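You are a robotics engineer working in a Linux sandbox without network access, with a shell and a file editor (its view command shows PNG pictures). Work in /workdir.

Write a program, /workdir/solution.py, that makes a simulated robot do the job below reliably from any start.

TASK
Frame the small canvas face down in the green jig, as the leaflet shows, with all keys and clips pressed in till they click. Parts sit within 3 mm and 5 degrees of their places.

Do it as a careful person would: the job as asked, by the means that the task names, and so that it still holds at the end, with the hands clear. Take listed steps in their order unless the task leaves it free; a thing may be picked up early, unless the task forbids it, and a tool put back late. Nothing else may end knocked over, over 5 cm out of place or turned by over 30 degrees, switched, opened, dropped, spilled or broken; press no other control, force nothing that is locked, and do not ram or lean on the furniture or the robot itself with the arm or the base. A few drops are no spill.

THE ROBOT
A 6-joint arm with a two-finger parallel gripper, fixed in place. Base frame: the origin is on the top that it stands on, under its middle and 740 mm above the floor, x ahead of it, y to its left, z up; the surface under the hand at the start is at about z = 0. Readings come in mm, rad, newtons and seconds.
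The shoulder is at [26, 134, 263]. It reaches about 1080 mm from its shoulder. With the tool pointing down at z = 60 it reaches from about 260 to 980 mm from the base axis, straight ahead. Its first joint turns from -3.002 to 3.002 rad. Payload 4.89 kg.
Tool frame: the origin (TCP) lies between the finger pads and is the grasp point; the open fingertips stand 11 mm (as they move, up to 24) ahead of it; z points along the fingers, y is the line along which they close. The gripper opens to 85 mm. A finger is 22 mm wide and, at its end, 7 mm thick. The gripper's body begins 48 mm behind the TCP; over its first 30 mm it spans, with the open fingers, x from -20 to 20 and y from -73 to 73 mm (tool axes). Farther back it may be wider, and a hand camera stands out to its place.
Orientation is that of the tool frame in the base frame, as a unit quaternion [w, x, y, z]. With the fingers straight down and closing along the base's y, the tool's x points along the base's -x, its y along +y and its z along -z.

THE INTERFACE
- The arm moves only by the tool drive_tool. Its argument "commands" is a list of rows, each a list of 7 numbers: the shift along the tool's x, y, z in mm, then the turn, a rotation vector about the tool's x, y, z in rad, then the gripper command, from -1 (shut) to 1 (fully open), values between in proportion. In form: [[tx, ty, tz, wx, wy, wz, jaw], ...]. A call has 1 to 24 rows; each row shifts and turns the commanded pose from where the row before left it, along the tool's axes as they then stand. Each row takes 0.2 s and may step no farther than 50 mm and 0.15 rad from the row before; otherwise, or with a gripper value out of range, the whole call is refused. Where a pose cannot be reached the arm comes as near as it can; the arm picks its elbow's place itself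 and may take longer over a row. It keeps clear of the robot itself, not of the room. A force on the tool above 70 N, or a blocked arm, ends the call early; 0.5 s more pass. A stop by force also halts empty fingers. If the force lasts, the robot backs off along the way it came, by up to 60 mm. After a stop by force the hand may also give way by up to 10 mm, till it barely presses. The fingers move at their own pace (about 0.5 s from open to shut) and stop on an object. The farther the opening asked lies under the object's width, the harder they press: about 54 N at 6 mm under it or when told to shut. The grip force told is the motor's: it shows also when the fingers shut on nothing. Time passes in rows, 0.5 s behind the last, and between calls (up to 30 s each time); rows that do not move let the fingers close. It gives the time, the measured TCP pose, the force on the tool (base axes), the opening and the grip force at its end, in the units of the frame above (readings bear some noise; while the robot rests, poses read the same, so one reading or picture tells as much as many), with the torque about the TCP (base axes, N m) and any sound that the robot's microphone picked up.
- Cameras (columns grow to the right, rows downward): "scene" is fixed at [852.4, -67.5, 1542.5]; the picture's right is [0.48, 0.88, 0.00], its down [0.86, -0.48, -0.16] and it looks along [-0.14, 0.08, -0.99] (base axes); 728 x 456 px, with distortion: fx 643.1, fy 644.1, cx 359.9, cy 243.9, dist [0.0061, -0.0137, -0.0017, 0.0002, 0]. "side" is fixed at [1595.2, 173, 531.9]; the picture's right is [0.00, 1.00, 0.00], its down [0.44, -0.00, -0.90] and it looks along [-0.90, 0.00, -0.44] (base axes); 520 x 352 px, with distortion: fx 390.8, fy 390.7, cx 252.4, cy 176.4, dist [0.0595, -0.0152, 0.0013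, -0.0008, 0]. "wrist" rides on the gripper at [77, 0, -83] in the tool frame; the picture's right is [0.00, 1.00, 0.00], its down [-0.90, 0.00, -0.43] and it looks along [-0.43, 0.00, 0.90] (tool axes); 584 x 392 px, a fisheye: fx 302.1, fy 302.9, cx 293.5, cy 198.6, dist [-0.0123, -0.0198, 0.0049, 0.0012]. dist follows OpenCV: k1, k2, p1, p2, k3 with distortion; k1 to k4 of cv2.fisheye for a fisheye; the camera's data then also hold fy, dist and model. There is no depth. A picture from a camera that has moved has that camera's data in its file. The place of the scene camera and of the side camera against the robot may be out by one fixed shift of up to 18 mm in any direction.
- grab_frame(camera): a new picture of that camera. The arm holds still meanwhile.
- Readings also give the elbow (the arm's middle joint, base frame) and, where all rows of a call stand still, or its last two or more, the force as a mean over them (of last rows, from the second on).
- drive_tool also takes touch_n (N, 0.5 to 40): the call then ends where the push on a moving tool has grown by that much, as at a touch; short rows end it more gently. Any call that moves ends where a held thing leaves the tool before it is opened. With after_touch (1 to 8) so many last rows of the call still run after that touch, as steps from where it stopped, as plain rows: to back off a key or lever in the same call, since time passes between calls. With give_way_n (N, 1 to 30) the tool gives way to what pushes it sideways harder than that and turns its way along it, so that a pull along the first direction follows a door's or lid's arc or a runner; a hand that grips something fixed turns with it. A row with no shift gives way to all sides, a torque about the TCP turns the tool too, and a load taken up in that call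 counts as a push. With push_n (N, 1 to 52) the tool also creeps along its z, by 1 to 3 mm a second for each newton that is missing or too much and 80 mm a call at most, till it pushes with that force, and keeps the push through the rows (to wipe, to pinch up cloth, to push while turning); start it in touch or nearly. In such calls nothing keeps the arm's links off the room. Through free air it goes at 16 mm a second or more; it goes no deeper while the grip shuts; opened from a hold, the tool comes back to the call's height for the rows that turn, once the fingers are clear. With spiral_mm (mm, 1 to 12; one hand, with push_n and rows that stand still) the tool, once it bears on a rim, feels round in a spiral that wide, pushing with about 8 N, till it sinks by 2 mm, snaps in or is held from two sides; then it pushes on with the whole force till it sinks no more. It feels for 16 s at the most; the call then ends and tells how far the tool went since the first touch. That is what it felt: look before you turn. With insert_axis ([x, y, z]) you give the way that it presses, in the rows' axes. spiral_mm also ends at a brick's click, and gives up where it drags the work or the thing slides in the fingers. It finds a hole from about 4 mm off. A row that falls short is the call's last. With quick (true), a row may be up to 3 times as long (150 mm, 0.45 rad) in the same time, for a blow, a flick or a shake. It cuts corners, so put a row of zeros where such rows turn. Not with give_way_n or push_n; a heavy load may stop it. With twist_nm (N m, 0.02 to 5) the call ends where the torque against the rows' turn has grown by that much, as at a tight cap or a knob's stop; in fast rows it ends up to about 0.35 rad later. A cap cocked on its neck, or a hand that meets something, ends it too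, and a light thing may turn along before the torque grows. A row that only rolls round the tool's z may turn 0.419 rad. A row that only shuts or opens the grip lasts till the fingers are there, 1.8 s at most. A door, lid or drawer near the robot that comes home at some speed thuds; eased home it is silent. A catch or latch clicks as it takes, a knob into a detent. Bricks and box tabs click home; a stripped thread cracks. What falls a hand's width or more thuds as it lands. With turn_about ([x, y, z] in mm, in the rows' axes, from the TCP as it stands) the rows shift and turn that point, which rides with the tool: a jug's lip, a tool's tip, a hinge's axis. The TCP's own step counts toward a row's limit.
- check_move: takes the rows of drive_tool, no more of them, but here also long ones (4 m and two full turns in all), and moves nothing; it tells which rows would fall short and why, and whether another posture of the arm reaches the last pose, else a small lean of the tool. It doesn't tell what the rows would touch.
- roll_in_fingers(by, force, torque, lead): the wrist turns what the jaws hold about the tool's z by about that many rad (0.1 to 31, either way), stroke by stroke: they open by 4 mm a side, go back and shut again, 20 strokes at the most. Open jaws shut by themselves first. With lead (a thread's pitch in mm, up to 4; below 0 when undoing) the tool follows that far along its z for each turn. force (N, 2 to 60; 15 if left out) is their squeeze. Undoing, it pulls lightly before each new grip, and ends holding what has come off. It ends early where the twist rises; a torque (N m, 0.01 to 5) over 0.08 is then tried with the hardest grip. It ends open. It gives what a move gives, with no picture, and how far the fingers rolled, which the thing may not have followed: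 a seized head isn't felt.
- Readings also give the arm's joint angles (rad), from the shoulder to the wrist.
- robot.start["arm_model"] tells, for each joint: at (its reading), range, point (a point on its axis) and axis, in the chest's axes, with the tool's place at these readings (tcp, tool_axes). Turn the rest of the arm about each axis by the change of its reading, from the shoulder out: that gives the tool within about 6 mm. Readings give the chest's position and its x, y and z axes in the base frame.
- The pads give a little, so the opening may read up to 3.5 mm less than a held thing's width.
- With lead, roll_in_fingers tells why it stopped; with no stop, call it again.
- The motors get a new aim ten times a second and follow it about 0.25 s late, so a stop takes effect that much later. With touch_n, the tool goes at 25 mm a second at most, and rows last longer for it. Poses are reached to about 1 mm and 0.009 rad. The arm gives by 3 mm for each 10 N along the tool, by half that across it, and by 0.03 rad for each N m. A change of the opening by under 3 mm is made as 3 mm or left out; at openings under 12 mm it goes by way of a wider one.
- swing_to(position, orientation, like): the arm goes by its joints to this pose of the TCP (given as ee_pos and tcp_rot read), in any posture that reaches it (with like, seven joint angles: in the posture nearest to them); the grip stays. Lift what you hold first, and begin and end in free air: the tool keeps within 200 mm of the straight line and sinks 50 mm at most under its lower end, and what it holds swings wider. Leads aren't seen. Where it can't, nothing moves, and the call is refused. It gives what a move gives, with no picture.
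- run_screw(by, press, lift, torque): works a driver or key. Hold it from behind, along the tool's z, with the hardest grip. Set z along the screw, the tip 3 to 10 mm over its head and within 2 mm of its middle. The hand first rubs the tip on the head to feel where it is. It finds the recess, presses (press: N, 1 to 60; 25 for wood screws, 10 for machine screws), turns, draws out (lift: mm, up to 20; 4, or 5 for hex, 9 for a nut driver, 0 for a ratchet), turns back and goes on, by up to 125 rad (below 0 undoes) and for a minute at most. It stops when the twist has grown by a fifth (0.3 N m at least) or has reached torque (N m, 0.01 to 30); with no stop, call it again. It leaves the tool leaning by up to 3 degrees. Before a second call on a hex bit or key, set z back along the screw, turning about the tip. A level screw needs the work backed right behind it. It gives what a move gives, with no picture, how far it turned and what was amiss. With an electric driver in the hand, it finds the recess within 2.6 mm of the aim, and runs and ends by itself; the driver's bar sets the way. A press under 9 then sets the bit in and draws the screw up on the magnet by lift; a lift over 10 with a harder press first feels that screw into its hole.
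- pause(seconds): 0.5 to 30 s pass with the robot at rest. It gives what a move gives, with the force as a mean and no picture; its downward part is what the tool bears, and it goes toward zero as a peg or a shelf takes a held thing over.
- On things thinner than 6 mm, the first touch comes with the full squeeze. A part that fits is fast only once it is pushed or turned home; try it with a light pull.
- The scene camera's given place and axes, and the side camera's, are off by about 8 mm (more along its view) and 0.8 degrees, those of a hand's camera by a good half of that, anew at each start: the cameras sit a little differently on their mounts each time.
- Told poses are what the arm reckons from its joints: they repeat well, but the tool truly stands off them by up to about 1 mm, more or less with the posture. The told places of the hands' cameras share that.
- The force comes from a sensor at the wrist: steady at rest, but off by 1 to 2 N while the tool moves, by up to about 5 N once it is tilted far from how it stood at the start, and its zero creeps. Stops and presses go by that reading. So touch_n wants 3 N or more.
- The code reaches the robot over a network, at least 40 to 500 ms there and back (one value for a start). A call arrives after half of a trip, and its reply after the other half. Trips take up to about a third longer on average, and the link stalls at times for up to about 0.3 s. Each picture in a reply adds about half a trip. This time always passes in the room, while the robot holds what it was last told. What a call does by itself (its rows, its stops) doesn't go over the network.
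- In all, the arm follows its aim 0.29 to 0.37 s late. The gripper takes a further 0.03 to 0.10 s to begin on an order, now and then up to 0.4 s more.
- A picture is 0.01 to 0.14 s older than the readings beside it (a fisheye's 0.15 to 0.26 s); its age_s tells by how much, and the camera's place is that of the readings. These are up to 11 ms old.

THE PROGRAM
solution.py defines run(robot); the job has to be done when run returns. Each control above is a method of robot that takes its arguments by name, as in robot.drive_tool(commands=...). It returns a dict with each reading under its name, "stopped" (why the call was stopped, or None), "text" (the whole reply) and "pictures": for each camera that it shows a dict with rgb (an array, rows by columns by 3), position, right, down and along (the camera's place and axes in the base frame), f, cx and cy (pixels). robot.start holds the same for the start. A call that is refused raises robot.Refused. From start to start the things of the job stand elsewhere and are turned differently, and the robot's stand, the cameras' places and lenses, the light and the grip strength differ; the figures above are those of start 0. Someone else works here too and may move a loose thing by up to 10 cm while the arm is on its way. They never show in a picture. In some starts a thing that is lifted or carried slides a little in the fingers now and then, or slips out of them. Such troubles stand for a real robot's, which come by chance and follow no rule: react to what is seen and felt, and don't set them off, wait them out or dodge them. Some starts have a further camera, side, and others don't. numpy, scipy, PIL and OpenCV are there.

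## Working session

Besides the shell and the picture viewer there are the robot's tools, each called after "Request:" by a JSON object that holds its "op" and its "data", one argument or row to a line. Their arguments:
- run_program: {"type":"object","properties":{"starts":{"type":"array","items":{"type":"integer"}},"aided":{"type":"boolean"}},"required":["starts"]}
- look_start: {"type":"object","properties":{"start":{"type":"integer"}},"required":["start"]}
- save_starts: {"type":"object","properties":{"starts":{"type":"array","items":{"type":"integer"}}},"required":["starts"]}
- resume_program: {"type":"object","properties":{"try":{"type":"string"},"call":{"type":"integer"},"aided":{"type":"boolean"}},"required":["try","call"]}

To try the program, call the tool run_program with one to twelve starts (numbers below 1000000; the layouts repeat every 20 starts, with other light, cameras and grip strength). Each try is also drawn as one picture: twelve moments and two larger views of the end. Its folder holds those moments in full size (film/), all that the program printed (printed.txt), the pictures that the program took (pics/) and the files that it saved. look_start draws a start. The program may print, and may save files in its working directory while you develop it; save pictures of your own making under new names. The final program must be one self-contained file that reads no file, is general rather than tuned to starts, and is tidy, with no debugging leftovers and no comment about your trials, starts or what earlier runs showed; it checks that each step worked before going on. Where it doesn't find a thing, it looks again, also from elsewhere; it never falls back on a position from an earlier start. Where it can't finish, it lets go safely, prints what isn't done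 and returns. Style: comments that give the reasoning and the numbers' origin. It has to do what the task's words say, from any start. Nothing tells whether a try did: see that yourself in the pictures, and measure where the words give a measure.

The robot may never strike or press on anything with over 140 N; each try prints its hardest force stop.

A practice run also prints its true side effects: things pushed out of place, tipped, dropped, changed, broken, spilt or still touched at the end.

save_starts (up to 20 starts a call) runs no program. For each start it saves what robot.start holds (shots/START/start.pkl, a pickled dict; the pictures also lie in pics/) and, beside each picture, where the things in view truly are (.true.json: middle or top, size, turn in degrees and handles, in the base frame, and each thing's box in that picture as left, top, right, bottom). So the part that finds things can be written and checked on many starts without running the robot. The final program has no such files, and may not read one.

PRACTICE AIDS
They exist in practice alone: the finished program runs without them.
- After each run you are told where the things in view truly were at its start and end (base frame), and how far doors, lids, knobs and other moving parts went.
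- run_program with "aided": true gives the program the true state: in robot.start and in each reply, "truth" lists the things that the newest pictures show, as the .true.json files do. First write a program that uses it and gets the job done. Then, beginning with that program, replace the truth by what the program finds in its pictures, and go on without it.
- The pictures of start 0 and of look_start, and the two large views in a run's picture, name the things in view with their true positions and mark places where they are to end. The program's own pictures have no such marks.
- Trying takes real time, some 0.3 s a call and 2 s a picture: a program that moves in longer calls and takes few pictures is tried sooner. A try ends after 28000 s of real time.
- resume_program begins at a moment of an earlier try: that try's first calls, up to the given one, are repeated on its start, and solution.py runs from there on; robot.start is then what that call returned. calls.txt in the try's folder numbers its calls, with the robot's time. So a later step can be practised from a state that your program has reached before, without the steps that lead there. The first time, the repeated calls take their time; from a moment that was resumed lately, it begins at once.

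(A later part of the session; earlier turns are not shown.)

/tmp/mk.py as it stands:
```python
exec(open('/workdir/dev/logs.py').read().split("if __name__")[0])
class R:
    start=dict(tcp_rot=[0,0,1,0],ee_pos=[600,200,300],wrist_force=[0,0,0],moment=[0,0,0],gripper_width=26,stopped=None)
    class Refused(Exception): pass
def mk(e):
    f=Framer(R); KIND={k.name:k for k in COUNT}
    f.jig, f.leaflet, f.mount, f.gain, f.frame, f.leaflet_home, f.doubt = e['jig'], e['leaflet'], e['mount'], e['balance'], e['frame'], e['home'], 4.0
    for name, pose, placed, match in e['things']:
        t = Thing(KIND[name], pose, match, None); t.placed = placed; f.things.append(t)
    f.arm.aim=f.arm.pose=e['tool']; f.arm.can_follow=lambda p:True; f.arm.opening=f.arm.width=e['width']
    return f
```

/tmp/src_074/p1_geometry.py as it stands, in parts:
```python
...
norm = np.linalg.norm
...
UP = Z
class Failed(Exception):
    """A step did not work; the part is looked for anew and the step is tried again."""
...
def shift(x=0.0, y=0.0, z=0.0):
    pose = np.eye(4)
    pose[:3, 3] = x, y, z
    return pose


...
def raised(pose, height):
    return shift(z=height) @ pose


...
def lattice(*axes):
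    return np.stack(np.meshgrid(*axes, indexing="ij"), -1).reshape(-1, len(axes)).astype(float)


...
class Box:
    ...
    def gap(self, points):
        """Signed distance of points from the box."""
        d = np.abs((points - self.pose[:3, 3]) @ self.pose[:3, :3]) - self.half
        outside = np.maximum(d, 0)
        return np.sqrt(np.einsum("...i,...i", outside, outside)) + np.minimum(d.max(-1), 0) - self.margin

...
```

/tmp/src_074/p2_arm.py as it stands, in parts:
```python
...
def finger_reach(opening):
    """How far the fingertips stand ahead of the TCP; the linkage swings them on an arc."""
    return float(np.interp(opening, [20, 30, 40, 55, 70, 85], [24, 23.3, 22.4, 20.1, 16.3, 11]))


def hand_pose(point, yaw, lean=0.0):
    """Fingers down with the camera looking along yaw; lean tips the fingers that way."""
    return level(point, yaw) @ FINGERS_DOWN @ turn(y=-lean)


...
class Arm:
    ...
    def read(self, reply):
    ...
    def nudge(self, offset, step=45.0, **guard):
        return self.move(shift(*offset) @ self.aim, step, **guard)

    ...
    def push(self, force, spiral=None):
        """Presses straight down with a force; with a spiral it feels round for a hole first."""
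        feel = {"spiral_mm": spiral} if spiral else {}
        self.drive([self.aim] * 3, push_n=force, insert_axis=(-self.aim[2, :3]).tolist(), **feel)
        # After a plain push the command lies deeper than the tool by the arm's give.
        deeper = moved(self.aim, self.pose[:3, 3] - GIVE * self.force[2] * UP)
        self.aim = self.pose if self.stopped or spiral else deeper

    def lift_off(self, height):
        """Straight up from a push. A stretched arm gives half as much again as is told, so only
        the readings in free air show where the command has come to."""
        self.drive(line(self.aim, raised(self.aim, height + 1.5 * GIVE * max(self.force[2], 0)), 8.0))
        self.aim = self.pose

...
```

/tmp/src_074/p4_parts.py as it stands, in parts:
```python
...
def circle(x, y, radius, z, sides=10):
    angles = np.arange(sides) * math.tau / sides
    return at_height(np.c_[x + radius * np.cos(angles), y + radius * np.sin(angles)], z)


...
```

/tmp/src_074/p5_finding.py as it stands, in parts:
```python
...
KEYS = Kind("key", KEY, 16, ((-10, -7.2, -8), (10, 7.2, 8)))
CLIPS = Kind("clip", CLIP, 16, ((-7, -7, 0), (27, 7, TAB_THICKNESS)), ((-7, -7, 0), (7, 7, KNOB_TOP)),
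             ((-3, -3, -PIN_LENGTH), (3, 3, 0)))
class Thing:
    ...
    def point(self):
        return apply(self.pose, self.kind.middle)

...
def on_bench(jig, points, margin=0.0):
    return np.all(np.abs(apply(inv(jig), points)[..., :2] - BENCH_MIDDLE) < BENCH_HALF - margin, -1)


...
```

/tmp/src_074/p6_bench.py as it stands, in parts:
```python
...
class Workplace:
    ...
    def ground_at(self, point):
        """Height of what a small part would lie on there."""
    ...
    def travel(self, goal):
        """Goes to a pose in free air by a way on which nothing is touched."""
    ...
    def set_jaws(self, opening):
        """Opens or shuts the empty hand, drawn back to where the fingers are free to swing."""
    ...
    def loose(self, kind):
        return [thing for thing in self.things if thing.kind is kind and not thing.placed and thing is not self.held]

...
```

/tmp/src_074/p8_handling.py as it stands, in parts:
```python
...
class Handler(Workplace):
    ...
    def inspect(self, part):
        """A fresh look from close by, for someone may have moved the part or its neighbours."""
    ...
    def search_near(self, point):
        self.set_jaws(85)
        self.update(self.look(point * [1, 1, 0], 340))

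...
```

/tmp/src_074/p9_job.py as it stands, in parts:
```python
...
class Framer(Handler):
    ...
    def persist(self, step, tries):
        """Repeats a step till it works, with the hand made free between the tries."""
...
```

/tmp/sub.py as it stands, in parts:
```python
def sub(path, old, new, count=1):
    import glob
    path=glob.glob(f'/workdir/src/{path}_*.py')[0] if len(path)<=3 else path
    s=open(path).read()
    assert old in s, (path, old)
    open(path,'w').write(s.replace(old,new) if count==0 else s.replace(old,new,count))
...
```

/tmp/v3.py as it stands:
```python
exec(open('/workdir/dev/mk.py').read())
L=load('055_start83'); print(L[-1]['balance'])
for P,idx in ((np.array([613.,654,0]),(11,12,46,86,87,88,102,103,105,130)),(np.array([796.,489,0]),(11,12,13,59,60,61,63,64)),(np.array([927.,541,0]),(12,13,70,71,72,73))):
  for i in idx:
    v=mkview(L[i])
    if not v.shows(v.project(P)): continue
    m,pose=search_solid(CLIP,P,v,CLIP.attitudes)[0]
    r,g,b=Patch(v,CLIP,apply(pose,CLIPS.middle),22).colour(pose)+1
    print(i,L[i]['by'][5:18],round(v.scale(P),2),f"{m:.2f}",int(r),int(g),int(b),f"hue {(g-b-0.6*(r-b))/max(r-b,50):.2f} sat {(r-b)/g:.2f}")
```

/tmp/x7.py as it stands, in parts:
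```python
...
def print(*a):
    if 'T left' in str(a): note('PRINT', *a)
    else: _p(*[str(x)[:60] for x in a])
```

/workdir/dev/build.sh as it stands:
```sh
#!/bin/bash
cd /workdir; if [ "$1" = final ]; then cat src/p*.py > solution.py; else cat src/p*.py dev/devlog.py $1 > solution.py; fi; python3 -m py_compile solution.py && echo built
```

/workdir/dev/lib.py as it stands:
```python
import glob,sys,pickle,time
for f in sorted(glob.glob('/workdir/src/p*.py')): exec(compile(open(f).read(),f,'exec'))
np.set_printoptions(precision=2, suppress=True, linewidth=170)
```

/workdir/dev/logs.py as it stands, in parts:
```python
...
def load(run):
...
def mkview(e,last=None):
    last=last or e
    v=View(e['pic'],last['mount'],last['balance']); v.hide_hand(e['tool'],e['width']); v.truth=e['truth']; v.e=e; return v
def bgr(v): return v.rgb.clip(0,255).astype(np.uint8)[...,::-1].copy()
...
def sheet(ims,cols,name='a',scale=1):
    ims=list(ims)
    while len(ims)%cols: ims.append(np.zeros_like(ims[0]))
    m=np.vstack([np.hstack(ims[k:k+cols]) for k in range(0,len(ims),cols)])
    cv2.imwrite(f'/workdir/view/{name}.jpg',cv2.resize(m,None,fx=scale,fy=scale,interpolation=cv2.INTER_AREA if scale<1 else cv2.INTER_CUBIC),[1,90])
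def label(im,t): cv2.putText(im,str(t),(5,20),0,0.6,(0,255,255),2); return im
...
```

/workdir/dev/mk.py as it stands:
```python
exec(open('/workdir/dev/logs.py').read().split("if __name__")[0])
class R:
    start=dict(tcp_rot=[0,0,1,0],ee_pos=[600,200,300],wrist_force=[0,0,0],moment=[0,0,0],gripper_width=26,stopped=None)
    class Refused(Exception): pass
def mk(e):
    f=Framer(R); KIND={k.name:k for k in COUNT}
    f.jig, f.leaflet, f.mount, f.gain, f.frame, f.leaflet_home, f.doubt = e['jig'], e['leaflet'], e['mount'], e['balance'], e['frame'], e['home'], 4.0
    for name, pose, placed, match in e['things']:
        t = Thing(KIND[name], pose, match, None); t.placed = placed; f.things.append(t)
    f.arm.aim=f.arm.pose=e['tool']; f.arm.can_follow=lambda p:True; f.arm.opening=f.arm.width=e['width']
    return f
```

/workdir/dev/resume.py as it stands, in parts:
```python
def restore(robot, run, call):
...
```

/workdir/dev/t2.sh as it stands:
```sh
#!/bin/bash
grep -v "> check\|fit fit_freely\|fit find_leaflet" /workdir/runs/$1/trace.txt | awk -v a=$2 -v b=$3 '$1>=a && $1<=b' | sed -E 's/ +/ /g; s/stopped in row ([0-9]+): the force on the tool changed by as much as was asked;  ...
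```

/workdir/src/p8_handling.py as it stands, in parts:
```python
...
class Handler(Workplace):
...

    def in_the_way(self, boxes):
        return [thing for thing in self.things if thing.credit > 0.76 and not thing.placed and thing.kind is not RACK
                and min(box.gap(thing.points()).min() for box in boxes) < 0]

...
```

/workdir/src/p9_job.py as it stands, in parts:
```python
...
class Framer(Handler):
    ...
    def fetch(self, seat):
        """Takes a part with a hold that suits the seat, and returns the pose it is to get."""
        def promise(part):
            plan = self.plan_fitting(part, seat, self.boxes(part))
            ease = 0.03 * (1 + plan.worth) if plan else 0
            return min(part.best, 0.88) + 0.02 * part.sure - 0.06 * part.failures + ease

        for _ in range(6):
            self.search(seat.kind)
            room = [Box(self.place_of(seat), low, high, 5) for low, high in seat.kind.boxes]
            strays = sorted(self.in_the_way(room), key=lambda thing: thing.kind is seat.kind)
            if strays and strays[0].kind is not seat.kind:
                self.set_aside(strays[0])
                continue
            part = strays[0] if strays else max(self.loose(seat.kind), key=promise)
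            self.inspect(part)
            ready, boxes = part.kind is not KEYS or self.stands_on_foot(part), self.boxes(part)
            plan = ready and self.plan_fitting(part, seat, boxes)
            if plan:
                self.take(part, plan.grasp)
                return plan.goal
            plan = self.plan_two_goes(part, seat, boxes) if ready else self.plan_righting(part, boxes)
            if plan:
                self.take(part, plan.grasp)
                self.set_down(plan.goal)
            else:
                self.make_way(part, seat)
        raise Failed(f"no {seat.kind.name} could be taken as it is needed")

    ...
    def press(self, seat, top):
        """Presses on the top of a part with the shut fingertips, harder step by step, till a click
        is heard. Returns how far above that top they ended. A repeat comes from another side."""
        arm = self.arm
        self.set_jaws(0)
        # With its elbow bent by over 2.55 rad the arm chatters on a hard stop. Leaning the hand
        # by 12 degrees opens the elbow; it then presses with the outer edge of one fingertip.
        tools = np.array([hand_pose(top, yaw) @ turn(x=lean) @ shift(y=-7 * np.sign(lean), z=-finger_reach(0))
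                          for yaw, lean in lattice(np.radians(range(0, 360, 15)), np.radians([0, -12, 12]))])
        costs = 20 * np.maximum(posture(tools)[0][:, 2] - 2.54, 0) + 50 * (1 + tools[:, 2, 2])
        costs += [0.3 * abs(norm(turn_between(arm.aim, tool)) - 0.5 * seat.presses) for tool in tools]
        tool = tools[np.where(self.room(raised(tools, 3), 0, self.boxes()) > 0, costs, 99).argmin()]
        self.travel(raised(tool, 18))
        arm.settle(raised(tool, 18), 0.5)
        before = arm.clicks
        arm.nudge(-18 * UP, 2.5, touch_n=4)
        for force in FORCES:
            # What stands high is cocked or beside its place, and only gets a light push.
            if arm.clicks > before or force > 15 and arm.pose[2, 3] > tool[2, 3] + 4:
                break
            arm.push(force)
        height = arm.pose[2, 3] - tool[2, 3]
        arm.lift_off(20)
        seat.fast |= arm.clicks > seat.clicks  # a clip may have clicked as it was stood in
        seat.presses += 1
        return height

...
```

View /workdir/view/a.jpg

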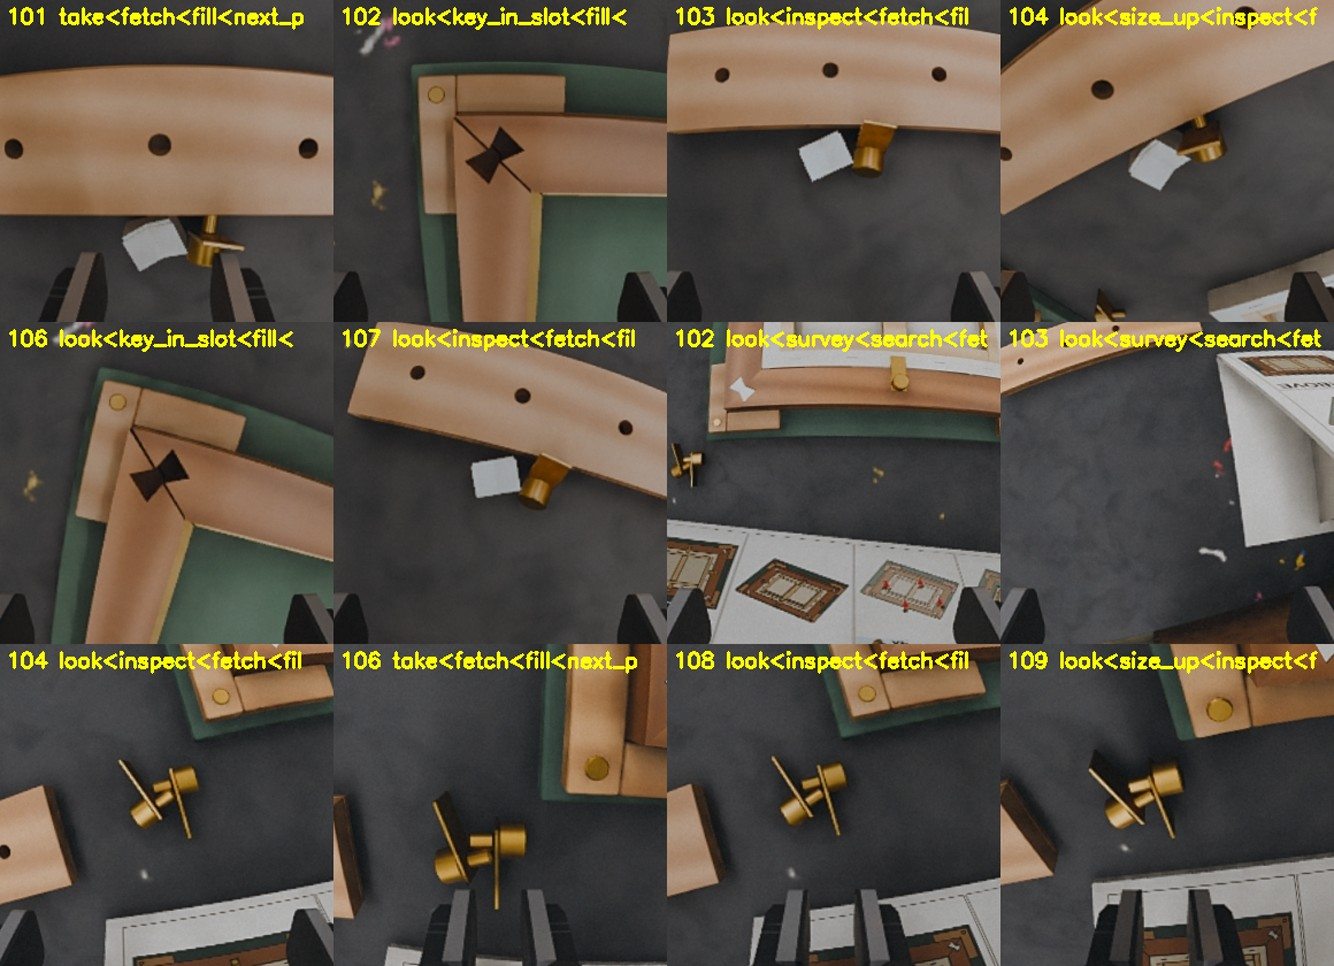

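```bash
cd /workdir && grep -n "class Thing" -A48 src/p4_parts.py src/p5_finding.py | cut -d- -f3- | cut -c1-130; grep -n "def on_bench" -A10 src/*.py | cut -c1-160; grep -n "def find_small" -A45 src/p5_finding.py; cat /tmp/x8.py; cat dev/resume.py; cat /tmp/x7.py; cat /tmp/sub.py
```

```text
src/p5_finding.py:34:class Thing:
    def __init__(self, kind, pose, match, view):
        self.kind, self.pose, self.match, self.view = kind, pose, match, view
        self.placed = False
        self.sure = False  # seen whole and from above
        self.hanging = False  # a clip on a ledge, found by its edges
        self.failures = 0
        self.tried = []  # (tool's pose, failures till then) for each hold that has not worked
        self.best = match  # of all looks so far; splashes of paint stay under 0.85
        self.doubts = 0  # how often a close look has not borne it out

    @property
    def credit(self):
        return self.best - 0.1 * self.doubts

    def seen(self, pose, match):
        self.pose, self.match, self.best = pose, match, max(self.best, match)
        if match > 0.88:
            self.doubts = 0

    def just_tried(self, tool):
        """Whether the fingers have been there in vain; five failures later it may be tried again."""
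        return any(distance(tool, other) < 4 and abs(tool[:3, 1] @ other[:3, 1]) * tool[:3, 2] @ other[:3, 2] > 0.98
                   for other, failures in self.tried if self.failures < failures + 5)

    @property
    def point(self):
        return apply(self.pose, self.kind.middle)

    def boxes(self, pose=None):
        return [Box(self.pose if pose is None else pose, low, high) for low, high in self.kind.boxes]

    def points(self, pose=None):
        return np.vstack([box.points(8 if self.kind.small else 24) for box in self.boxes(pose)])


def on_bench(jig, points, margin=0.0):
    return np.all(np.abs(apply(inv(jig), points)[..., :2] - BENCH_MIDDLE) < BENCH_HALF - margin, -1)


def match_shape(chart, cell, face, angles, band):
    """For each cell of a chart: how well a face centred there fits at its best turn (mean
    inside less mean in a band round it), and that turn."""
    half = math.ceil((norm(face[:, :2], axis=1).max() + band) / cell) + 1
    padded = cv2.copyMakeBorder(chart, half, half, half, half, cv2.BORDER_CONSTANT, value=0)
    best, turns = np.full(chart.shape, -np.inf, np.float32), np.zeros(chart.shape)
    for angle in angles:
        inside = np.zeros((2 * half + 1,) * 2, np.uint8)
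        corners = apply(turn(z=angle), face)[:, :2] / cell + half
src/p5_finding.py:70:def on_bench(jig, points, margin=0.0):
src/p5_finding.py-71-    return np.all(np.abs(apply(inv(jig), points)[..., :2] - BENCH_MIDDLE) < BENCH_HALF - margin, -1)
src/p5_finding.py-72-
src/p5_finding.py-73-
src/p5_finding.py-74-def match_shape(chart, cell, face, angles, band):
src/p5_finding.py-75-    """For each cell of a chart: how well a face centred there fits at its best turn (mean
src/p5_finding.py-76-    inside less mean in a band round it), and that turn."""
src/p5_finding.py-77-    half = math.ceil((norm(face[:, :2], axis=1).max() + band) / cell) + 1
src/p5_finding.py-78-    padded = cv2.copyMakeBorder(chart, half, half, half, half, cv2.BORDER_CONSTANT, value=0)
src/p5_finding.py-79-    best, turns = np.full(chart.shape, -np.inf, np.float32), np.zeros(chart.shape)
src/p5_finding.py-80-    for angle in angles:
225:def find_small(view, bench, kind, ground_at, ruled_out):
226-    """Keys or clips: spots of their colour, each then compared with drawings of the part."""
227-    height = view.pose[2, 3]
228-    middle = view.pose[:2, 3] + 0.5 * height * view.pose[:2, 2]
229-    grid = ground_grid(shift(*middle, 12), (1.8 * height + 80,) * 2, BAR_CELL)
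230-    chart, shown = view.from_above(view.channel(kind.look.mix), grid)
231-    # Cut off by the hand or the picture's edge, the end of a block looks like a small part.
232-    inner = shown & (cv2.erode(view.from_above(view.field, grid)[0], np.ones((19, 19))) > 0)
233-    inner &= on_bench(bench, grid)
234-    if not inner.any():
235-        return []
236-    chart[~shown] = np.percentile(chart[inner], 30)
237-    smooth = cv2.GaussianBlur(chart, (0, 0), 2.0)
238-    spots = smooth - backdrop(smooth)
239-    found = []
240-    for cell in peaks(np.float32(spots * inner), 13, 22 if kind is KEYS else 15, 14):
241-        ray, point = grid[cell] - view.pose[:3, 3], grid[cell]
242-        for _ in range(2):
243-            ground = ground_at(point)
244-            point = grid[cell] + ray * (ground + 11 - grid[cell][2]) / ray[2]
245-        if ruled_out(kind, point) or any(norm(thing.point - point) < 16 for thing in found):
246-            continue
247-        match, pose = search_solid(kind.look, np.r_[point[:2], ground], view, kind.look.attitudes)[0]
248-        # Splashes of paint have the size of these parts, but are duller or of another hue.
249-        patch = Patch(view, kind.look, apply(pose, kind.middle), 22)
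250-        red, bright, blue = patch.colour(pose) + 1
251-        if kind is KEYS:
252-            match -= max(0, 140 - bright) / 150 + 2 * max(0, abs(red / blue - 0.97) - 0.08)
253-        else:
254-            red, green, blue = patch.colour(pose, glints=False) + 1
255-            off_hue = abs(green - blue - 0.615 * (red - blue)) / max(red - blue, 50)
256-            match -= max(0, 110 - bright) / 300 + 3 * max(0, off_hue - 0.035) + max(0, 0.3 - (red - blue) / green)
257-        if match > 0.52 and view.shows(view.project(apply(pose, kind.look.corners))).mean() > 0.55:
258-            found.append(Thing(kind, pose, match, view))
259-    return found
260-
261-
262-def pin_end(view, pose):
263-    """From above, a clip that stands on its knob has the same outline either way round. But the
264-    end with the pin has ten times the fine contrast of the bare one."""
265-    grey = np.log(view.rgb[..., 1] + 20)
266-    fine = np.abs(cv2.GaussianBlur(grey, (0, 0), 0.7) - cv2.GaussianBlur(grey, (0, 0), 1.6))
267-    spots = lattice(range(-3, 4), range(-3, 4), [-2])
268-    return max(pose, pose @ shift(20) @ turn(z=math.pi),
269-               key=lambda pose: map_coordinates(fine, view.project(apply(pose, spots)).T[::-1], order=1).mean())
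270-

def restore(robot, run, call):
    L = []
    with open(f'/workdir/runs/{run}/log.pkl', 'rb') as fh:
        while True:
            try: L.append(pickle.load(fh))
            except EOFError: break
    e = [x for x in L if x['call'] <= call][-1]
    f = Framer(_Robot(robot)); KIND = {k.name: k for k in COUNT}
    f.jig, f.leaflet, f.mount, f.gain, f.frame, f.leaflet_home, f.doubt = e['jig'], e['leaflet'], e['mount'], e['balance'], e['frame'], e['home'], 4.0
    for name, pose, placed, match in e['things']:
        t = Thing(KIND[name], pose, match, None); t.placed = placed; f.things.append(t)
        if placed:
            seat = min((s for s in f.seats if s.kind is t.kind), key=lambda s: distance(f.jig @ s.pose, pose)); seat.part, seat.done = t, True
    if e['held']:
        f.arm.opening = 0.0; f.grasp = e['held'][1]; f.held_width = f.arm.width; f.release = 26
        f.held = Thing(KIND[e['held'][0]], np.eye(4), 1, None); f.held.pose = f.source = f.held_pose
    return f

def run(robot):
    p = np.array(robot.start['ee_pos'])
    f = restore(robot, *RUN); f.tumbled = True
    f.seats = f.seats[:8]
    f.search_near(f.arm.pose[:3, 3])
    for _ in range(2):
        f.persist(f.next_part, 6)
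        builtins.print([(s.done, s.fast) for s in f.seats[4:]])
RUN=('072_start0',416)

def restore(robot, run, call):
    L = []
    with open(f'/workdir/runs/{run}/log.pkl', 'rb') as fh:
        while True:
            try: L.append(pickle.load(fh))
            except EOFError: break
    e = [x for x in L if x['call'] <= call][-1]
    f = Framer(_Robot(robot)); KIND = {k.name: k for k in COUNT}
    f.jig, f.leaflet, f.mount, f.gain, f.frame, f.leaflet_home, f.doubt = e['jig'], e['leaflet'], e['mount'], e['balance'], e['frame'], e['home'], 4.0
    for name, pose, placed, match in e['things']:
        t = Thing(KIND[name], pose, match, None); t.placed = placed; f.things.append(t)
        if placed:
            seat = min((s for s in f.seats if s.kind is t.kind), key=lambda s: distance(f.jig @ s.pose, pose)); seat.part, seat.done = t, True
    if e['held']:
        f.arm.opening = 0.0; f.grasp = e['held'][1]; f.held_width = f.arm.width; f.release = 26
        f.held = Thing(KIND[e['held'][0]], np.eye(4), 1, None); f.held.pose = f.source = f.held_pose
    return f


_bring2 = Handler.bring; _S = dict(n=0)
def bring(self, pose):
    rng = _S.setdefault('rng', np.random.default_rng(int(abs(self.jig[0, 3] * 1e4))))
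    if self.held.kind.small and _S['n'] < 6 and rng.random() < 0.35:
        follow = self.arm.follow
        def cut(poses, **g):
            del self.arm.follow
            k = rng.integers(min(2, len(poses) - 1), len(poses)); _S['n'] += 1
            follow(poses[:k]); self.arm.opening = float(self.release); follow(poses[k:k + 2])
            raise Failed("T left the tool")
        self.arm.follow = cut
    try: _bring2(self, pose)
    finally: self.arm.__dict__.pop('follow', None)
Handler.bring = bring
_p = print
def print(*a):
    if 'T left' in str(a): note('PRINT', *a)
    else: _p(*[str(x)[:60] for x in a])
def sub(path, old, new, count=1):
    import glob
    path=glob.glob(f'/workdir/src/{path}_*.py')[0] if len(path)<=3 else path
    s=open(path).read()
    assert old in s, (path, old)
    open(path,'w').write(s.replace(old,new) if count==0 else s.replace(old,new,count))
def between(path, a, b, new):
    import glob
    path=glob.glob(f'/workdir/src/{path}_*.py')[0] if len(path)<=3 else path
    s=open(path).read(); i=s.index(a); j=s.index(b,i+1) if b else len(s)
    open(path,'w').write(s[:i]+new+s[j:])
```

```bash
cd /workdir && bash dev/t2.sh 074_start2 915 1010 150 | grep -v "fit "; export OMP_NUM_THREADS=1; cat > /tmp/v2.py <<'E'
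exec(open('/workdir/dev/logs.py').read().split("if __name__")[0])
L=load('074_start2')
for i in (104,107,109,111,113,116,120,125,130,136):
    e=L[i]; print(i,e['call'],[(n,p[:3,3].round().tolist(),round(m,2)) for n,p,pl,m in e['things'] if n=='clip' and not pl])
E
python3 /tmp/v2.py
```

```text
916 p102 PRINT trying again: a clip was not where it had been
916 p102 recover a clip
916 p102 fill <seat clip [136. -0.]>
933 p106 take <clip [195. 177. 7.] m0.71 f2> <g o16 w1.21>
938 p107 close_on <clip [195. 177. 7.] m0.71 f2> <g o16 w1.21>
944 p107 > TOUCH r7 [568.7 344.1 38.3] [1.1 1.3 0.8]
945 p107 PRINT trying again: the fingers met something beside a clip
945 p107 recover the fi
945 p107 fill <seat clip [136. -0.]>
949 p108 PRINT trying again: a clip was not where it had been
949 p108 recover a clip
949 p108 fill <seat clip [136. -0.]>
957 p110 PRINT trying again: what seemed to be a clip does not look like one
957 p110 recover what s
957 p110 fill <seat clip [136. -0.]>
966 p112 PRINT trying again: what seemed to be a clip does not look like one
966 p112 recover what s
966 p112 fill <seat clip [136. -0.]>
975 p114 take <clip [193. 177. 7.] m0.72 f2> <g o16 w1.02>
979 p115 close_on <clip [194. 177. 7.] m0.72 f2> <g o16 w1.02>
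980 p115 > TOUCH r7 [567.8 342.6 38.7] [0.8 1.1 1.6]
981 p115 PRINT trying again: the fingers met something beside a clip
981 p115 recover the fi
981 p115 fill <seat clip [136. -0.]>
989 p117 PRINT trying again: what seemed to be a clip does not look like one
989 p117 recover what s
989 p117 fill <seat clip [136. -0.]>
997 p119 PRINT trying again: what seemed to be a clip does not look like one
997 p119 recover what s
997 p119 fill <seat clip [136. -0.]>
1002 p120 PRINT trying again: a clip was not where it had been
1002 p120 recover a clip
1002 p120 fill <seat clip [136. -0.]>
1007 p121 tab 134.8 [0.25 4.04] []
1007 p121 PRINT trying again: a clip was not where it had been
1007 p121 recover a clip
1007 p121 fill <seat clip [136. -0.]>
104 929 [('clip', [582.0, 348.0, 10.0], np.float64(0.71)), ('clip', [950.0, 526.0, 8.0], np.float64(0.72)), ('clip', [370.0, 5.0, 10.0], np.float64(0.66)), ('clip', [585.0, 343.0, 7.0], np.float64(0.8)), ('clip', [445.0, 220.0, 7.0], np.float64(0.69))]
107 949 [('clip', [583.0, 330.0, 7.0], np.float64(0.71)), ('clip', [950.0, 526.0, 8.0], np.float64(0.72)), ('clip', [370.0, 5.0, 10.0], np.float64(0.66)), ('clip', [585.0, 343.0, 7.0], np.float64(0.8)), ('clip', [445.0, 220.0, 7.0], np.float64(0.69))]
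109 957 [('clip', [583.0, 330.0, 7.0], np.float64(0.71)), ('clip', [950.0, 526.0, 8.0], np.float64(0.72)), ('clip', [370.0, 5.0, 10.0], np.float64(0.66)), ('clip', [583.0, 342.0, 7.0], np.float64(0.65)), ('clip', [445.0, 220.0, 7.0], np.float64(0.69)), ('clip', [583.0, 329.0, 7.0], np.float64(0.7))]
111 966 [('clip', [583.0, 330.0, 7.0], np.float64(0.71)), ('clip', [950.0, 526.0, 8.0], np.float64(0.72)), ('clip', [370.0, 5.0, 10.0], np.float64(0.66)), ('clip', [583.0, 342.0, 7.0], np.float64(0.64)), ('clip', [445.0, 220.0, 7.0], np.float64(0.69)), ('clip', [582.0, 329.0, 7.0], np.float64(0.71))]
113 975 [('clip', [583.0, 330.0, 7.0], np.float64(0.71)), ('clip', [950.0, 526.0, 8.0], np.float64(0.72)), ('clip', [370.0, 5.0, 10.0], np.float64(0.66)), ('clip', [583.0, 342.0, 7.0], np.float64(0.64)), ('clip', [445.0, 220.0, 7.0], np.float64(0.69)), ('clip', [582.0, 329.0, 7.0], np.float64(0.72))]
116 989 [('clip', [583.0, 329.0, 7.0], np.float64(0.66)), ('clip', [950.0, 526.0, 8.0], np.float64(0.72)), ('clip', [370.0, 5.0, 10.0], np.float64(0.66)), ('clip', [584.0, 342.0, 7.0], np.float64(0.66)), ('clip', [445.0, 220.0, 7.0], np.float64(0.69)), ('clip', [582.0, 329.0, 7.0], np.float64(0.72))]
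120 1007 [('clip', [582.0, 329.0, 7.0], np.float64(0.72)), ('clip', [950.0, 526.0, 8.0], np.float64(0.72)), ('clip', [370.0, 5.0, 10.0], np.float64(0.66)), ('clip', [584.0, 342.0, 7.0], np.float64(0.64)), ('clip', [445.0, 220.0, 7.0], np.float64(0.69)), ('clip', [582.0, 329.0, 7.0], np.float64(0.72))]
125 1029 [('clip', [583.0, 329.0, 7.0], np.float64(0.74)), ('clip', [950.0, 526.0, 8.0], np.float64(0.72)), ('clip', [370.0, 5.0, 10.0], np.float64(0.66)), ('clip', [584.0, 342.0, 7.0], np.float64(0.64)), ('clip', [445.0, 220.0, 7.0], np.float64(0.69)), ('clip', [583.0, 329.0, 7.0], np.float64(0.74))]
130 1050 [('clip', [582.0, 329.0, 7.0], np.float64(0.69)), ('clip', [950.0, 526.0, 8.0], np.float64(0.72)), ('clip', [370.0, 5.0, 10.0], np.float64(0.66)), ('clip', [584.0, 342.0, 7.0], np.float64(0.64)), ('clip', [445.0, 220.0, 7.0], np.float64(0.69)), ('clip', [582.0, 329.0, 7.0], np.float64(0.69))]
136 1080 [('clip', [582.0, 329.0, 7.0], np.float64(0.69)), ('clip', [950.0, 526.0, 8.0], np.float64(0.72)), ('clip', [370.0, 5.0, 10.0], np.float64(0.66)), ('clip', [583.0, 342.0, 7.0], np.float64(0.64)), ('clip', [445.0, 220.0, 7.0], np.float64(0.69)), ('clip', [582.0, 329.0, 7.0], np.float64(0.74))]
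```

```bash
cd /workdir && grep -n "def circle" -A5 src/*.py | cut -c1-150 && cat > /tmp/e1.py <<'E'
exec(open('/tmp/sub.py').read())
sub('p8','''    def in_the_way(self, boxes):
''','''    def drag(self, part):
        """A small part that lies against another, or in a nook, may defy both camera and jaws.
        The shut fingertips come down on it and draw it 40 mm toward the open. If they meet
        nothing there, it was a splash of paint."""
        arm, part.best = self.arm, 0.0
        spot = np.r_[part.point[:2], self.ground_at(part.point) + 10]  # keys and clips lie 14 mm high
        heap = [t for t in self.loose(KEYS) + self.loose(CLIPS) if norm(t.point - spot) < 35]
        walls = [box for box in self.boxes() if box.pose[2, 3] + box.extent[2] > spot[2] - 9]
        way = max(circle(0, 0, 40, 0, 12), key=lambda way: on_bench(self.jig, spot + way, 30) * np.min(
            [box.gap(spot + np.outer([0.4, 0.7, 1], way)) for box in walls], 0).sum())
        tools = np.array([hand_pose(spot + off * way + finger_reach(0) * UP, yaw)
                          for off, yaw in lattice([0, 0.15], np.radians(range(0, 360, 15)))])
        room = np.min([self.room(shift(*step) @ tools, 0, self.boxes(*heap)) for step in (0 * way, way, 30 * UP)], 0)
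        if room.max() < 0:
            raise Failed(f"there is no room to drag a {part.kind.name}")
        self.set_jaws(0)
        self.travel(raised(tools[np.minimum(room, 2).argmax()], 30))
        touched = arm.nudge(-35 * UP, 3, touch_n=4)
        if touched:
            arm.push(6)
            arm.nudge(way, 3, touch_n=12)
        arm.lift_off(30)
        if touched:
            self.things = [thing for thing in self.things if thing not in heap]
            self.search_near(spot)

    def in_the_way(self, boxes):
''')
sub('p9','''            self.inspect(part)
            ready, boxes =''','''            if part.kind.small and part.failures >= 3 and part.best > 0.7:
                self.drag(part)
                continue
            self.inspect(part)
            ready, boxes =''')
E
python3 /tmp/e1.py && cat dev/resume.py > /tmp/x9.py && cat >> /tmp/x9.py <<'E'

def run(robot):
    p = np.array(robot.start['ee_pos'])
    f = restore(robot, *RUN); f.tumbled = True
    for s in f.seats: s.fast = s.done and s.kind.small
    if RUN[0] == '074_start7': f.seats = f.seats[:8]
    while not all(s.done for s in f.seats):
        f.persist(f.next_part, 20)
        builtins.print([(s.done, s.fast) for s in f.seats[4:]])
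RUN=('074_start7',828)
E
dev/build.sh /tmp/x9.py; sed -n 820,830p runs/074_start7/calls.txt; sed -n 925,931p runs/074_start2/calls.txt; cat /tmp/v2.py | sed "s/074_start2/074_start7/; s/(104,107.*):/(102,103,104):/; s/n=='clip' and not pl/n in('clip','key')/" > /tmp/v3.py; python3 /tmp/v3.py
```

```text
src/p4_parts.py:47:def circle(x, y, radius, z, sides=10):
src/p4_parts.py-48-    angles = np.arange(sides) * math.tau / sides
src/p4_parts.py-49-    return at_height(np.c_[x + radius * np.cos(angles), y + radius * np.sin(angles)], z)
src/p4_parts.py-50-
src/p4_parts.py-51-
src/p4_parts.py-52-def moulding_outline(length):
built
820 1139.0 s drive_tool
821 1139.2 s check_move
822 1142.9 s drive_tool
823 1143.8 s drive_tool
824 1143.8 s grab_frame
825 1144.2 s check_move
826 1148.1 s drive_tool
827 1149.9 s drive_tool
828 1149.9 s grab_frame
829 1151.8 s check_move
830 1154.1 s drive_tool
925 1352.7 s grab_frame
926 1356.7 s check_move
927 1361.8 s drive_tool
928 1362.7 s drive_tool
929 1362.7 s grab_frame
930 1365.7 s check_move
931 1368.6 s drive_tool
102 824 [('key', [237.0, 538.0, 28.0], 0.95), ('clip', [159.0, 414.0, 7.0], np.float64(0.97)), ('clip', [302.0, 616.0, 7.0], np.float64(0.98)), ('key', [453.0, 538.0, 28.0], 0.95), ('clip', [61.0, 702.0, 7.0], np.float64(0.97)), ('key', [453.0, 262.0, 28.0], 0.95), ('key', [191.0, 722.0, 7.0], np.float64(0.98)), ('clip', [182.0, 742.0, 10.0], np.float64(0.63))]
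103 828 [('key', [237.0, 538.0, 28.0], 0.95), ('clip', [159.0, 414.0, 7.0], np.float64(0.97)), ('clip', [302.0, 616.0, 7.0], np.float64(0.98)), ('key', [453.0, 538.0, 28.0], 0.95), ('clip', [61.0, 702.0, 7.0], np.float64(0.97)), ('key', [453.0, 262.0, 28.0], 0.95), ('key', [191.0, 722.0, 7.0], np.float64(0.98)), ('clip', [182.0, 742.0, 10.0], np.float64(0.63))]
104 832 [('key', [237.0, 538.0, 28.0], 0.95), ('clip', [159.0, 414.0, 7.0], np.float64(0.97)), ('clip', [302.0, 616.0, 7.0], np.float64(0.98)), ('key', [453.0, 538.0, 28.0], 0.95), ('clip', [61.0, 702.0, 7.0], np.float64(0.97)), ('key', [453.0, 262.0, 28.0], 0.95), ('key', [192.0, 721.0, 7.0], np.float64(0.99)), ('clip', [189.0, 741.0, 7.0], np.float64(0.73))]
```

Request:
{"op": "resume_program", "data": {
  "try": "074_start7",
  "call": 828
}}

```text
start 7: the program ran to its end; ended at 1404 s after 168 calls; force stops 0; side effects: none; picture: runs/077_start7/film.png
truly, at the start (base frame, mm): long frame moulding middle [356.0, 168.0, 12.0], turned -173.0 degrees; short frame moulding middle [339.0, -2.0, 12.0], turned 179.0 degrees; long frame moulding middle [378.0, 75.0, 12.0], turned -5.0 degrees; short frame moulding middle [379.0, -104.0, 12.0], turned -16.0 degrees; small canvas middle [400.0, 809.0, 9.0], turned 91.0 degrees; dovetail key middle [477.0, 635.0, 8.0], turned -69.0 degrees; canvas clip middle [149.0, 414.0, 7.0], turned -80.0 degrees; dovetail key middle [279.0, 799.0, 8.0], turned 97.0 degrees; canvas clip middle [53.0, 695.0, 7.0], turned -40.0 degrees; dovetail key middle [153.0, 566.0, 8.0], turned -16.0 degrees; canvas clip middle [173.0, 744.0, 17.0], turned 74.0 degrees; dovetail key middle [209.0, 833.0, 8.0], turned -75.0 degrees; canvas clip middle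 [292.0, 618.0, 7.0], turned -93.0 degrees
truly, at the end (base frame, mm): long frame moulding middle [450.0, 401.0, 24.0], turned 90.0 degrees; short frame moulding middle [345.0, 266.0, 24.0], turned 0.0 degrees; long frame moulding middle [240.0, 401.0, 24.0], turned -90.0 degrees; short frame moulding middle [346.0, 535.0, 24.0], turned 180.0 degrees; small canvas middle [400.0, 809.0, 9.0], turned 91.0 degrees; dovetail key middle [238.0, 539.0, 28.0], turned 178.0 degrees; canvas clip middle [149.0, 414.0, 7.0], turned -80.0 degrees; dovetail key middle [453.0, 263.0, 28.0], turned 0.0 degrees; canvas clip middle [53.0, 695.0, 7.0], turned -40.0 degrees; dovetail key middle [237.0, 263.0, 28.0], turned -90.0 degrees; canvas clip middle [186.0, 742.0, 16.0], turned 81.0 degrees; dovetail key middle [453.0, 539.0, 28.0], turned -90.0 degrees; canvas clip middle [292.0, 618.0, 7.0], turned -93.0 degrees; leaflet middle [-12.0, 402.0, 133.0], turned 90.0 degrees
[c12 p3] trying again: a key cannot be taken where it lies
[c28 p7] trying again: a key cannot be taken where it lies
[c44 p11] trying again: a key cannot be taken where it lies
[(True, True), (True, True), (True, True), (True, True)]
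```

```bash
cd /workdir && bash dev/t2.sh 077_start7 40 170 150 | grep -v "fit " | head -40; sed -i "s/^RUN=.*/RUN=('074_start2',929)/" /tmp/x9.py && dev/build.sh /tmp/x9.py
```

```text
40 p10 stands_on_foot <key [321. 153. 7.] m0.99 f2.0>
44 p11 foot False [2] [0. 1. 0.]
44 p11 make_way <key [321. 153. 7.] m0.99 f2.0> <seat key [-138. 108.]>
44 p11 PRINT trying again: a key cannot be taken where it lies
44 p11 recover a key 
44 p11 fill <seat key [-138. 108.]>
48 p12 drag <key [321. 153. 7.] m0.99 f3.0>
52 p12 > stopped in row 12: the force on the tool changed by as much as was asked; t [192.9 721.1 37.1] [-0.1 0. 0.2]
54 p12 > stopped in row 12: the force on the tool changed by as much as was asked; t [217.1 707.5 37.8] [ 0.9 -0.2 0.6]
55 p12 search_near 
64 p14 stands_on_foot <key [313. 137. 7.] m0.98 f0>
68 p15 foot False [2] [0. 1. 0.]
68 p15 take <key [313. 137. 7.] m0.98 f0> <g o28 w1.06>
74 p16 close_on <key [313. 137. 7.] m0.98 f0> <g o28 w1.06>
77 p16 = [313. 136.6 7.2]/17.8 F [-0.21 -0.34 0.1 ] M [0. 0. 0.01] w 15.6
77 p16 set_down [320. 80. 7.2]/17.8
87 p17 stands_on_foot <key [320. 80. 7.] m0.99 f0>
92 p18 foot False [2] [0. 1. 0.]
92 p18 take <key [320. 80. 7.] m0.99 f0> <g o32 w0.50>
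98 p19 close_on <key [320. 80. 7.] m0.99 f0> <g o32 w0.50>
110 p19 = [319.9 80. 7.2]/17.2 F [0.88 0. 0.18] M [0.02 0.11 0. ] w 20.0
110 p19 set_down [280. 120. 8.]/152.2
125 p20 stands_on_foot <key [281. 119. 8.] m0.99 f0>
136 p22 foot True [1, 1] [0. 0. 1.]
136 p22 take <key [281. 119. 8.] m0.99 f0> <g o32 w0.95>
142 p23 close_on <key [281. 120. 8.] m0.99 f0> <g o32 w0.95>
148 p23 = [281.2 119.5 8. ]/-27.9 F [-0.02 0.17 0.94] M [-0.04 0.03 0.02] w 20.0
152 p24 sink [-137.7 108.5 37. ]/44.9 14.0 0.5 
158 p24 = True [-137.8 108.7 37.7]/44.6 F [-0.2 -0.2 -0.2] M [ 0.01 -0.01 0.01] w 20.0
160 p24 press <seat key [-138. 108.]> 
167 p24 > snap [237.4 260.4 60.1] [-1.8 -1.2 13.5]
168 p24 = -0.830 F [ 0.4 -0.2 -0.3] M [ 0. 0.09 -0.02] w 0.0
built
```

Request:
{"op": "resume_program", "data": {
  "try": "074_start2",
  "call": 929
}}

```text
start 2: the program ran to its end; ended at 1816 s after 310 calls; force stops 0; side effects: none; picture: runs/078_start2/film.png
truly, at the start (base frame, mm): long frame moulding middle [396.0, -88.0, 12.0], turned 139.0 degrees; short frame moulding middle [273.0, -205.0, 12.0], turned -44.0 degrees; long frame moulding middle [306.0, -115.0, 12.0], turned -42.0 degrees; short frame moulding middle [252.0, -322.0, 12.0], turned -46.0 degrees; small canvas middle [864.0, 338.0, 9.0], turned 139.0 degrees; dovetail key middle [703.0, 279.0, 8.0], turned -150.0 degrees; canvas clip middle [523.0, 416.0, 7.0], turned -67.0 degrees; dovetail key middle [857.0, 163.0, 8.0], turned -45.0 degrees; canvas clip middle [546.0, 543.0, 7.0], turned 34.0 degrees; dovetail key middle [458.0, 228.0, 8.0], turned 167.0 degrees; canvas clip middle [772.0, 594.0, 7.0], turned 73.0 degrees; dovetail key middle [558.0, 455.0, 8.0], turned -53.0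 degrees; canvas clip middle [596.0, 342.0, 7.0], turned 177.0 degrees; clip holder middle [693.0, 453.0, 8.0], turned 45.0 degrees; leaflet middle [279.0, 229.0, 133.0], turned 54.0 degrees
truly, at the end (base frame, mm): long frame moulding middle [488.0, 147.0, 24.0], turned -135.0 degrees; short frame moulding middle [467.0, -22.0, 24.0], turned -45.0 degrees; long frame moulding middle [636.0, 0.0, 24.0], turned 45.0 degrees; short frame moulding middle [658.0, 169.0, 24.0], turned 135.0 degrees; small canvas middle [563.0, 74.0, 27.0], turned 45.0 degrees; dovetail key middle [736.0, 95.0, 28.0], turned -135.0 degrees; canvas clip middle [494.0, 141.0, 37.0], turned -135.0 degrees; dovetail key middle [584.0, 248.0, 28.0], turned -45.0 degrees; canvas clip middle [652.0, 163.0, 37.0], turned 135.0 degrees; dovetail key middle [541.0, -100.0, 28.0], turned 137.0 degrees; canvas clip middle [630.0, 6.0, 37.0], turned 43.0 degrees; dovetail key middle [388.0, 52.0, 28.0], turned -135.0 degrees; canvas clip middle [473.0, -15.0, 37.0], turned -44.0 degrees; leaflet middle [354.0, 351.0, 133.0], turned 39.0 degrees
[c4 p1] trying again: a clip was not where it had been
[c20 p5] trying again: what seemed to be a clip does not look like one
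[c40 p8] trying again: the fingers met something beside a clip
[c45 p9] trying again: a clip was not where it had been
[c84 p17] trying again: what seemed to be a clip does not look like one
[c88 p18] trying again: a clip was not where it had been
[c130 p26] trying again: the fingers met something beside a clip
[(True, True), (True, True), (True, True), (True, True), (True, False), (True, True), (True, True), (True, True), (False, False)]
[(True, True), (True, True), (True, True), (True, True), (True, False), (True, True), (True, True), (True, True), (True, True)]
```

```bash
cd /workdir && bash dev/t2.sh 078_start2 40 200 150 | grep -v "fit \|recover\| fill " | head -40; export OMP_NUM_THREADS=1; cat > /tmp/v1.py <<'E'
exec(open('/workdir/dev/logs.py').read().split("if __name__")[0])
ims=[]
L=load('078_start2')
for i in range(8,32):
    e=L[i]
    if 'inspect' not in e['by'] or 'size_up' in e['by']: continue
    im=bgr(mkview(e))[20:260,170:420]
    ims.append(label(np.ascontiguousarray(im),f"{i} c{e['call']}"))
sheet(ims[:12],6,scale=.9)
E
python3 /tmp/v1.py
```

```text
40 p8 PRINT trying again: the fingers met something beside a clip
45 p9 PRINT trying again: a clip was not where it had been
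84 p17 PRINT trying again: what seemed to be a clip does not look like one
88 p18 PRINT trying again: a clip was not where it had been
118 p25 take <clip [192. 176. 7.] m0.74 f2> <g o16 w1.21>
123 p26 close_on <clip [193. 176. 7.] m0.74 f2> <g o16 w1.21>
129 p26 > TOUCH r7 [567.3 340.9 38.4] [0.3 1.7 1.1]
130 p26 PRINT trying again: the fingers met something beside a clip
130 p26 drag <clip [193. 177. 7.] m0.73 f3>
135 p26 > stopped in row 11: the force on the tool changed by as much as was asked; t [574. 334.6 38.2] [0.4 1.8 0.9]
138 p26 search_near 
147 p28 take <clip [207. 167. 7.] m0.94 f0> <g o26 w0.77>
152 p29 close_on <clip [207. 167. 7.] m0.94 f0> <g o26 w0.77>
161 p29 = [204.3 176.4 7. ]/-77.1 F [ 1.46 0.39 -0.47] M [-0.02 0.23 -0.08] w 14.0
166 p30 sink [135.2 -0. 37. ]/120.0 13.0 1.5 
172 p30 = True [135.4 0.3 39.1]/119.5 F [ 4.1 0. -2.6] M [-0.23 0.21 -0.62] w 14.0
178 p31 tab 166.5 [ 0.05 -0.71] []
178 p31 turn_clip <clip [130. 8. 38.] m0.95 f0> [135.4 -0.4 37. ]/180.0
181 p31 close_on <clip [130. 8. 38.] m0.95 f0> <g o26 w1.27>
193 p31 = [135.4 -0.1 37. ]/121.2 F [0.34 1.65 0.6 ] M [-0.18 0.09 -0.01] w 14.0
200 p32 tab -134.5 [-0.91 -0.51] []
200 p32 press <seat clip [136. -0.]> 
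```

View /workdir/view/a.jpg

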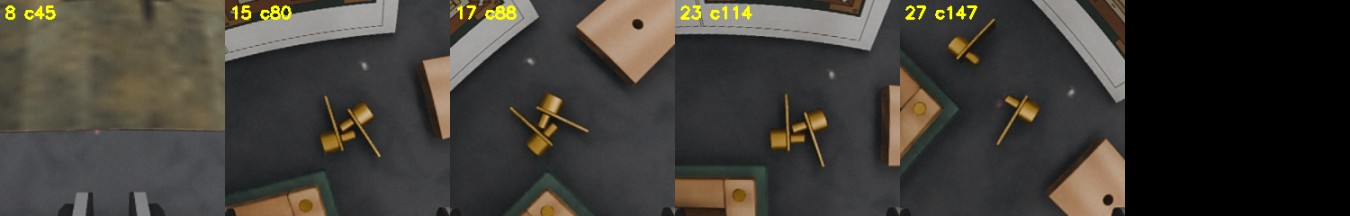

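```bash
cd /workdir && cat > /tmp/e2.py <<'E'
exec(open('/tmp/sub.py').read())
sub('p8','''        arm, part.best = self.arm, 0.0
        spot =''','''        arm = self.arm
        part.best = 0.0  # whatever comes of this, it has to be seen anew
        spot =''')
sub('p8','''walls = [box for box in self.boxes() if''','''walls = [box for box in self.boxes(part) if''')
E
python3 /tmp/e2.py && dev/build.sh /tmp/x7.py && awk 'length>120' src/*.py | wc -l
```

```text
built
0
```

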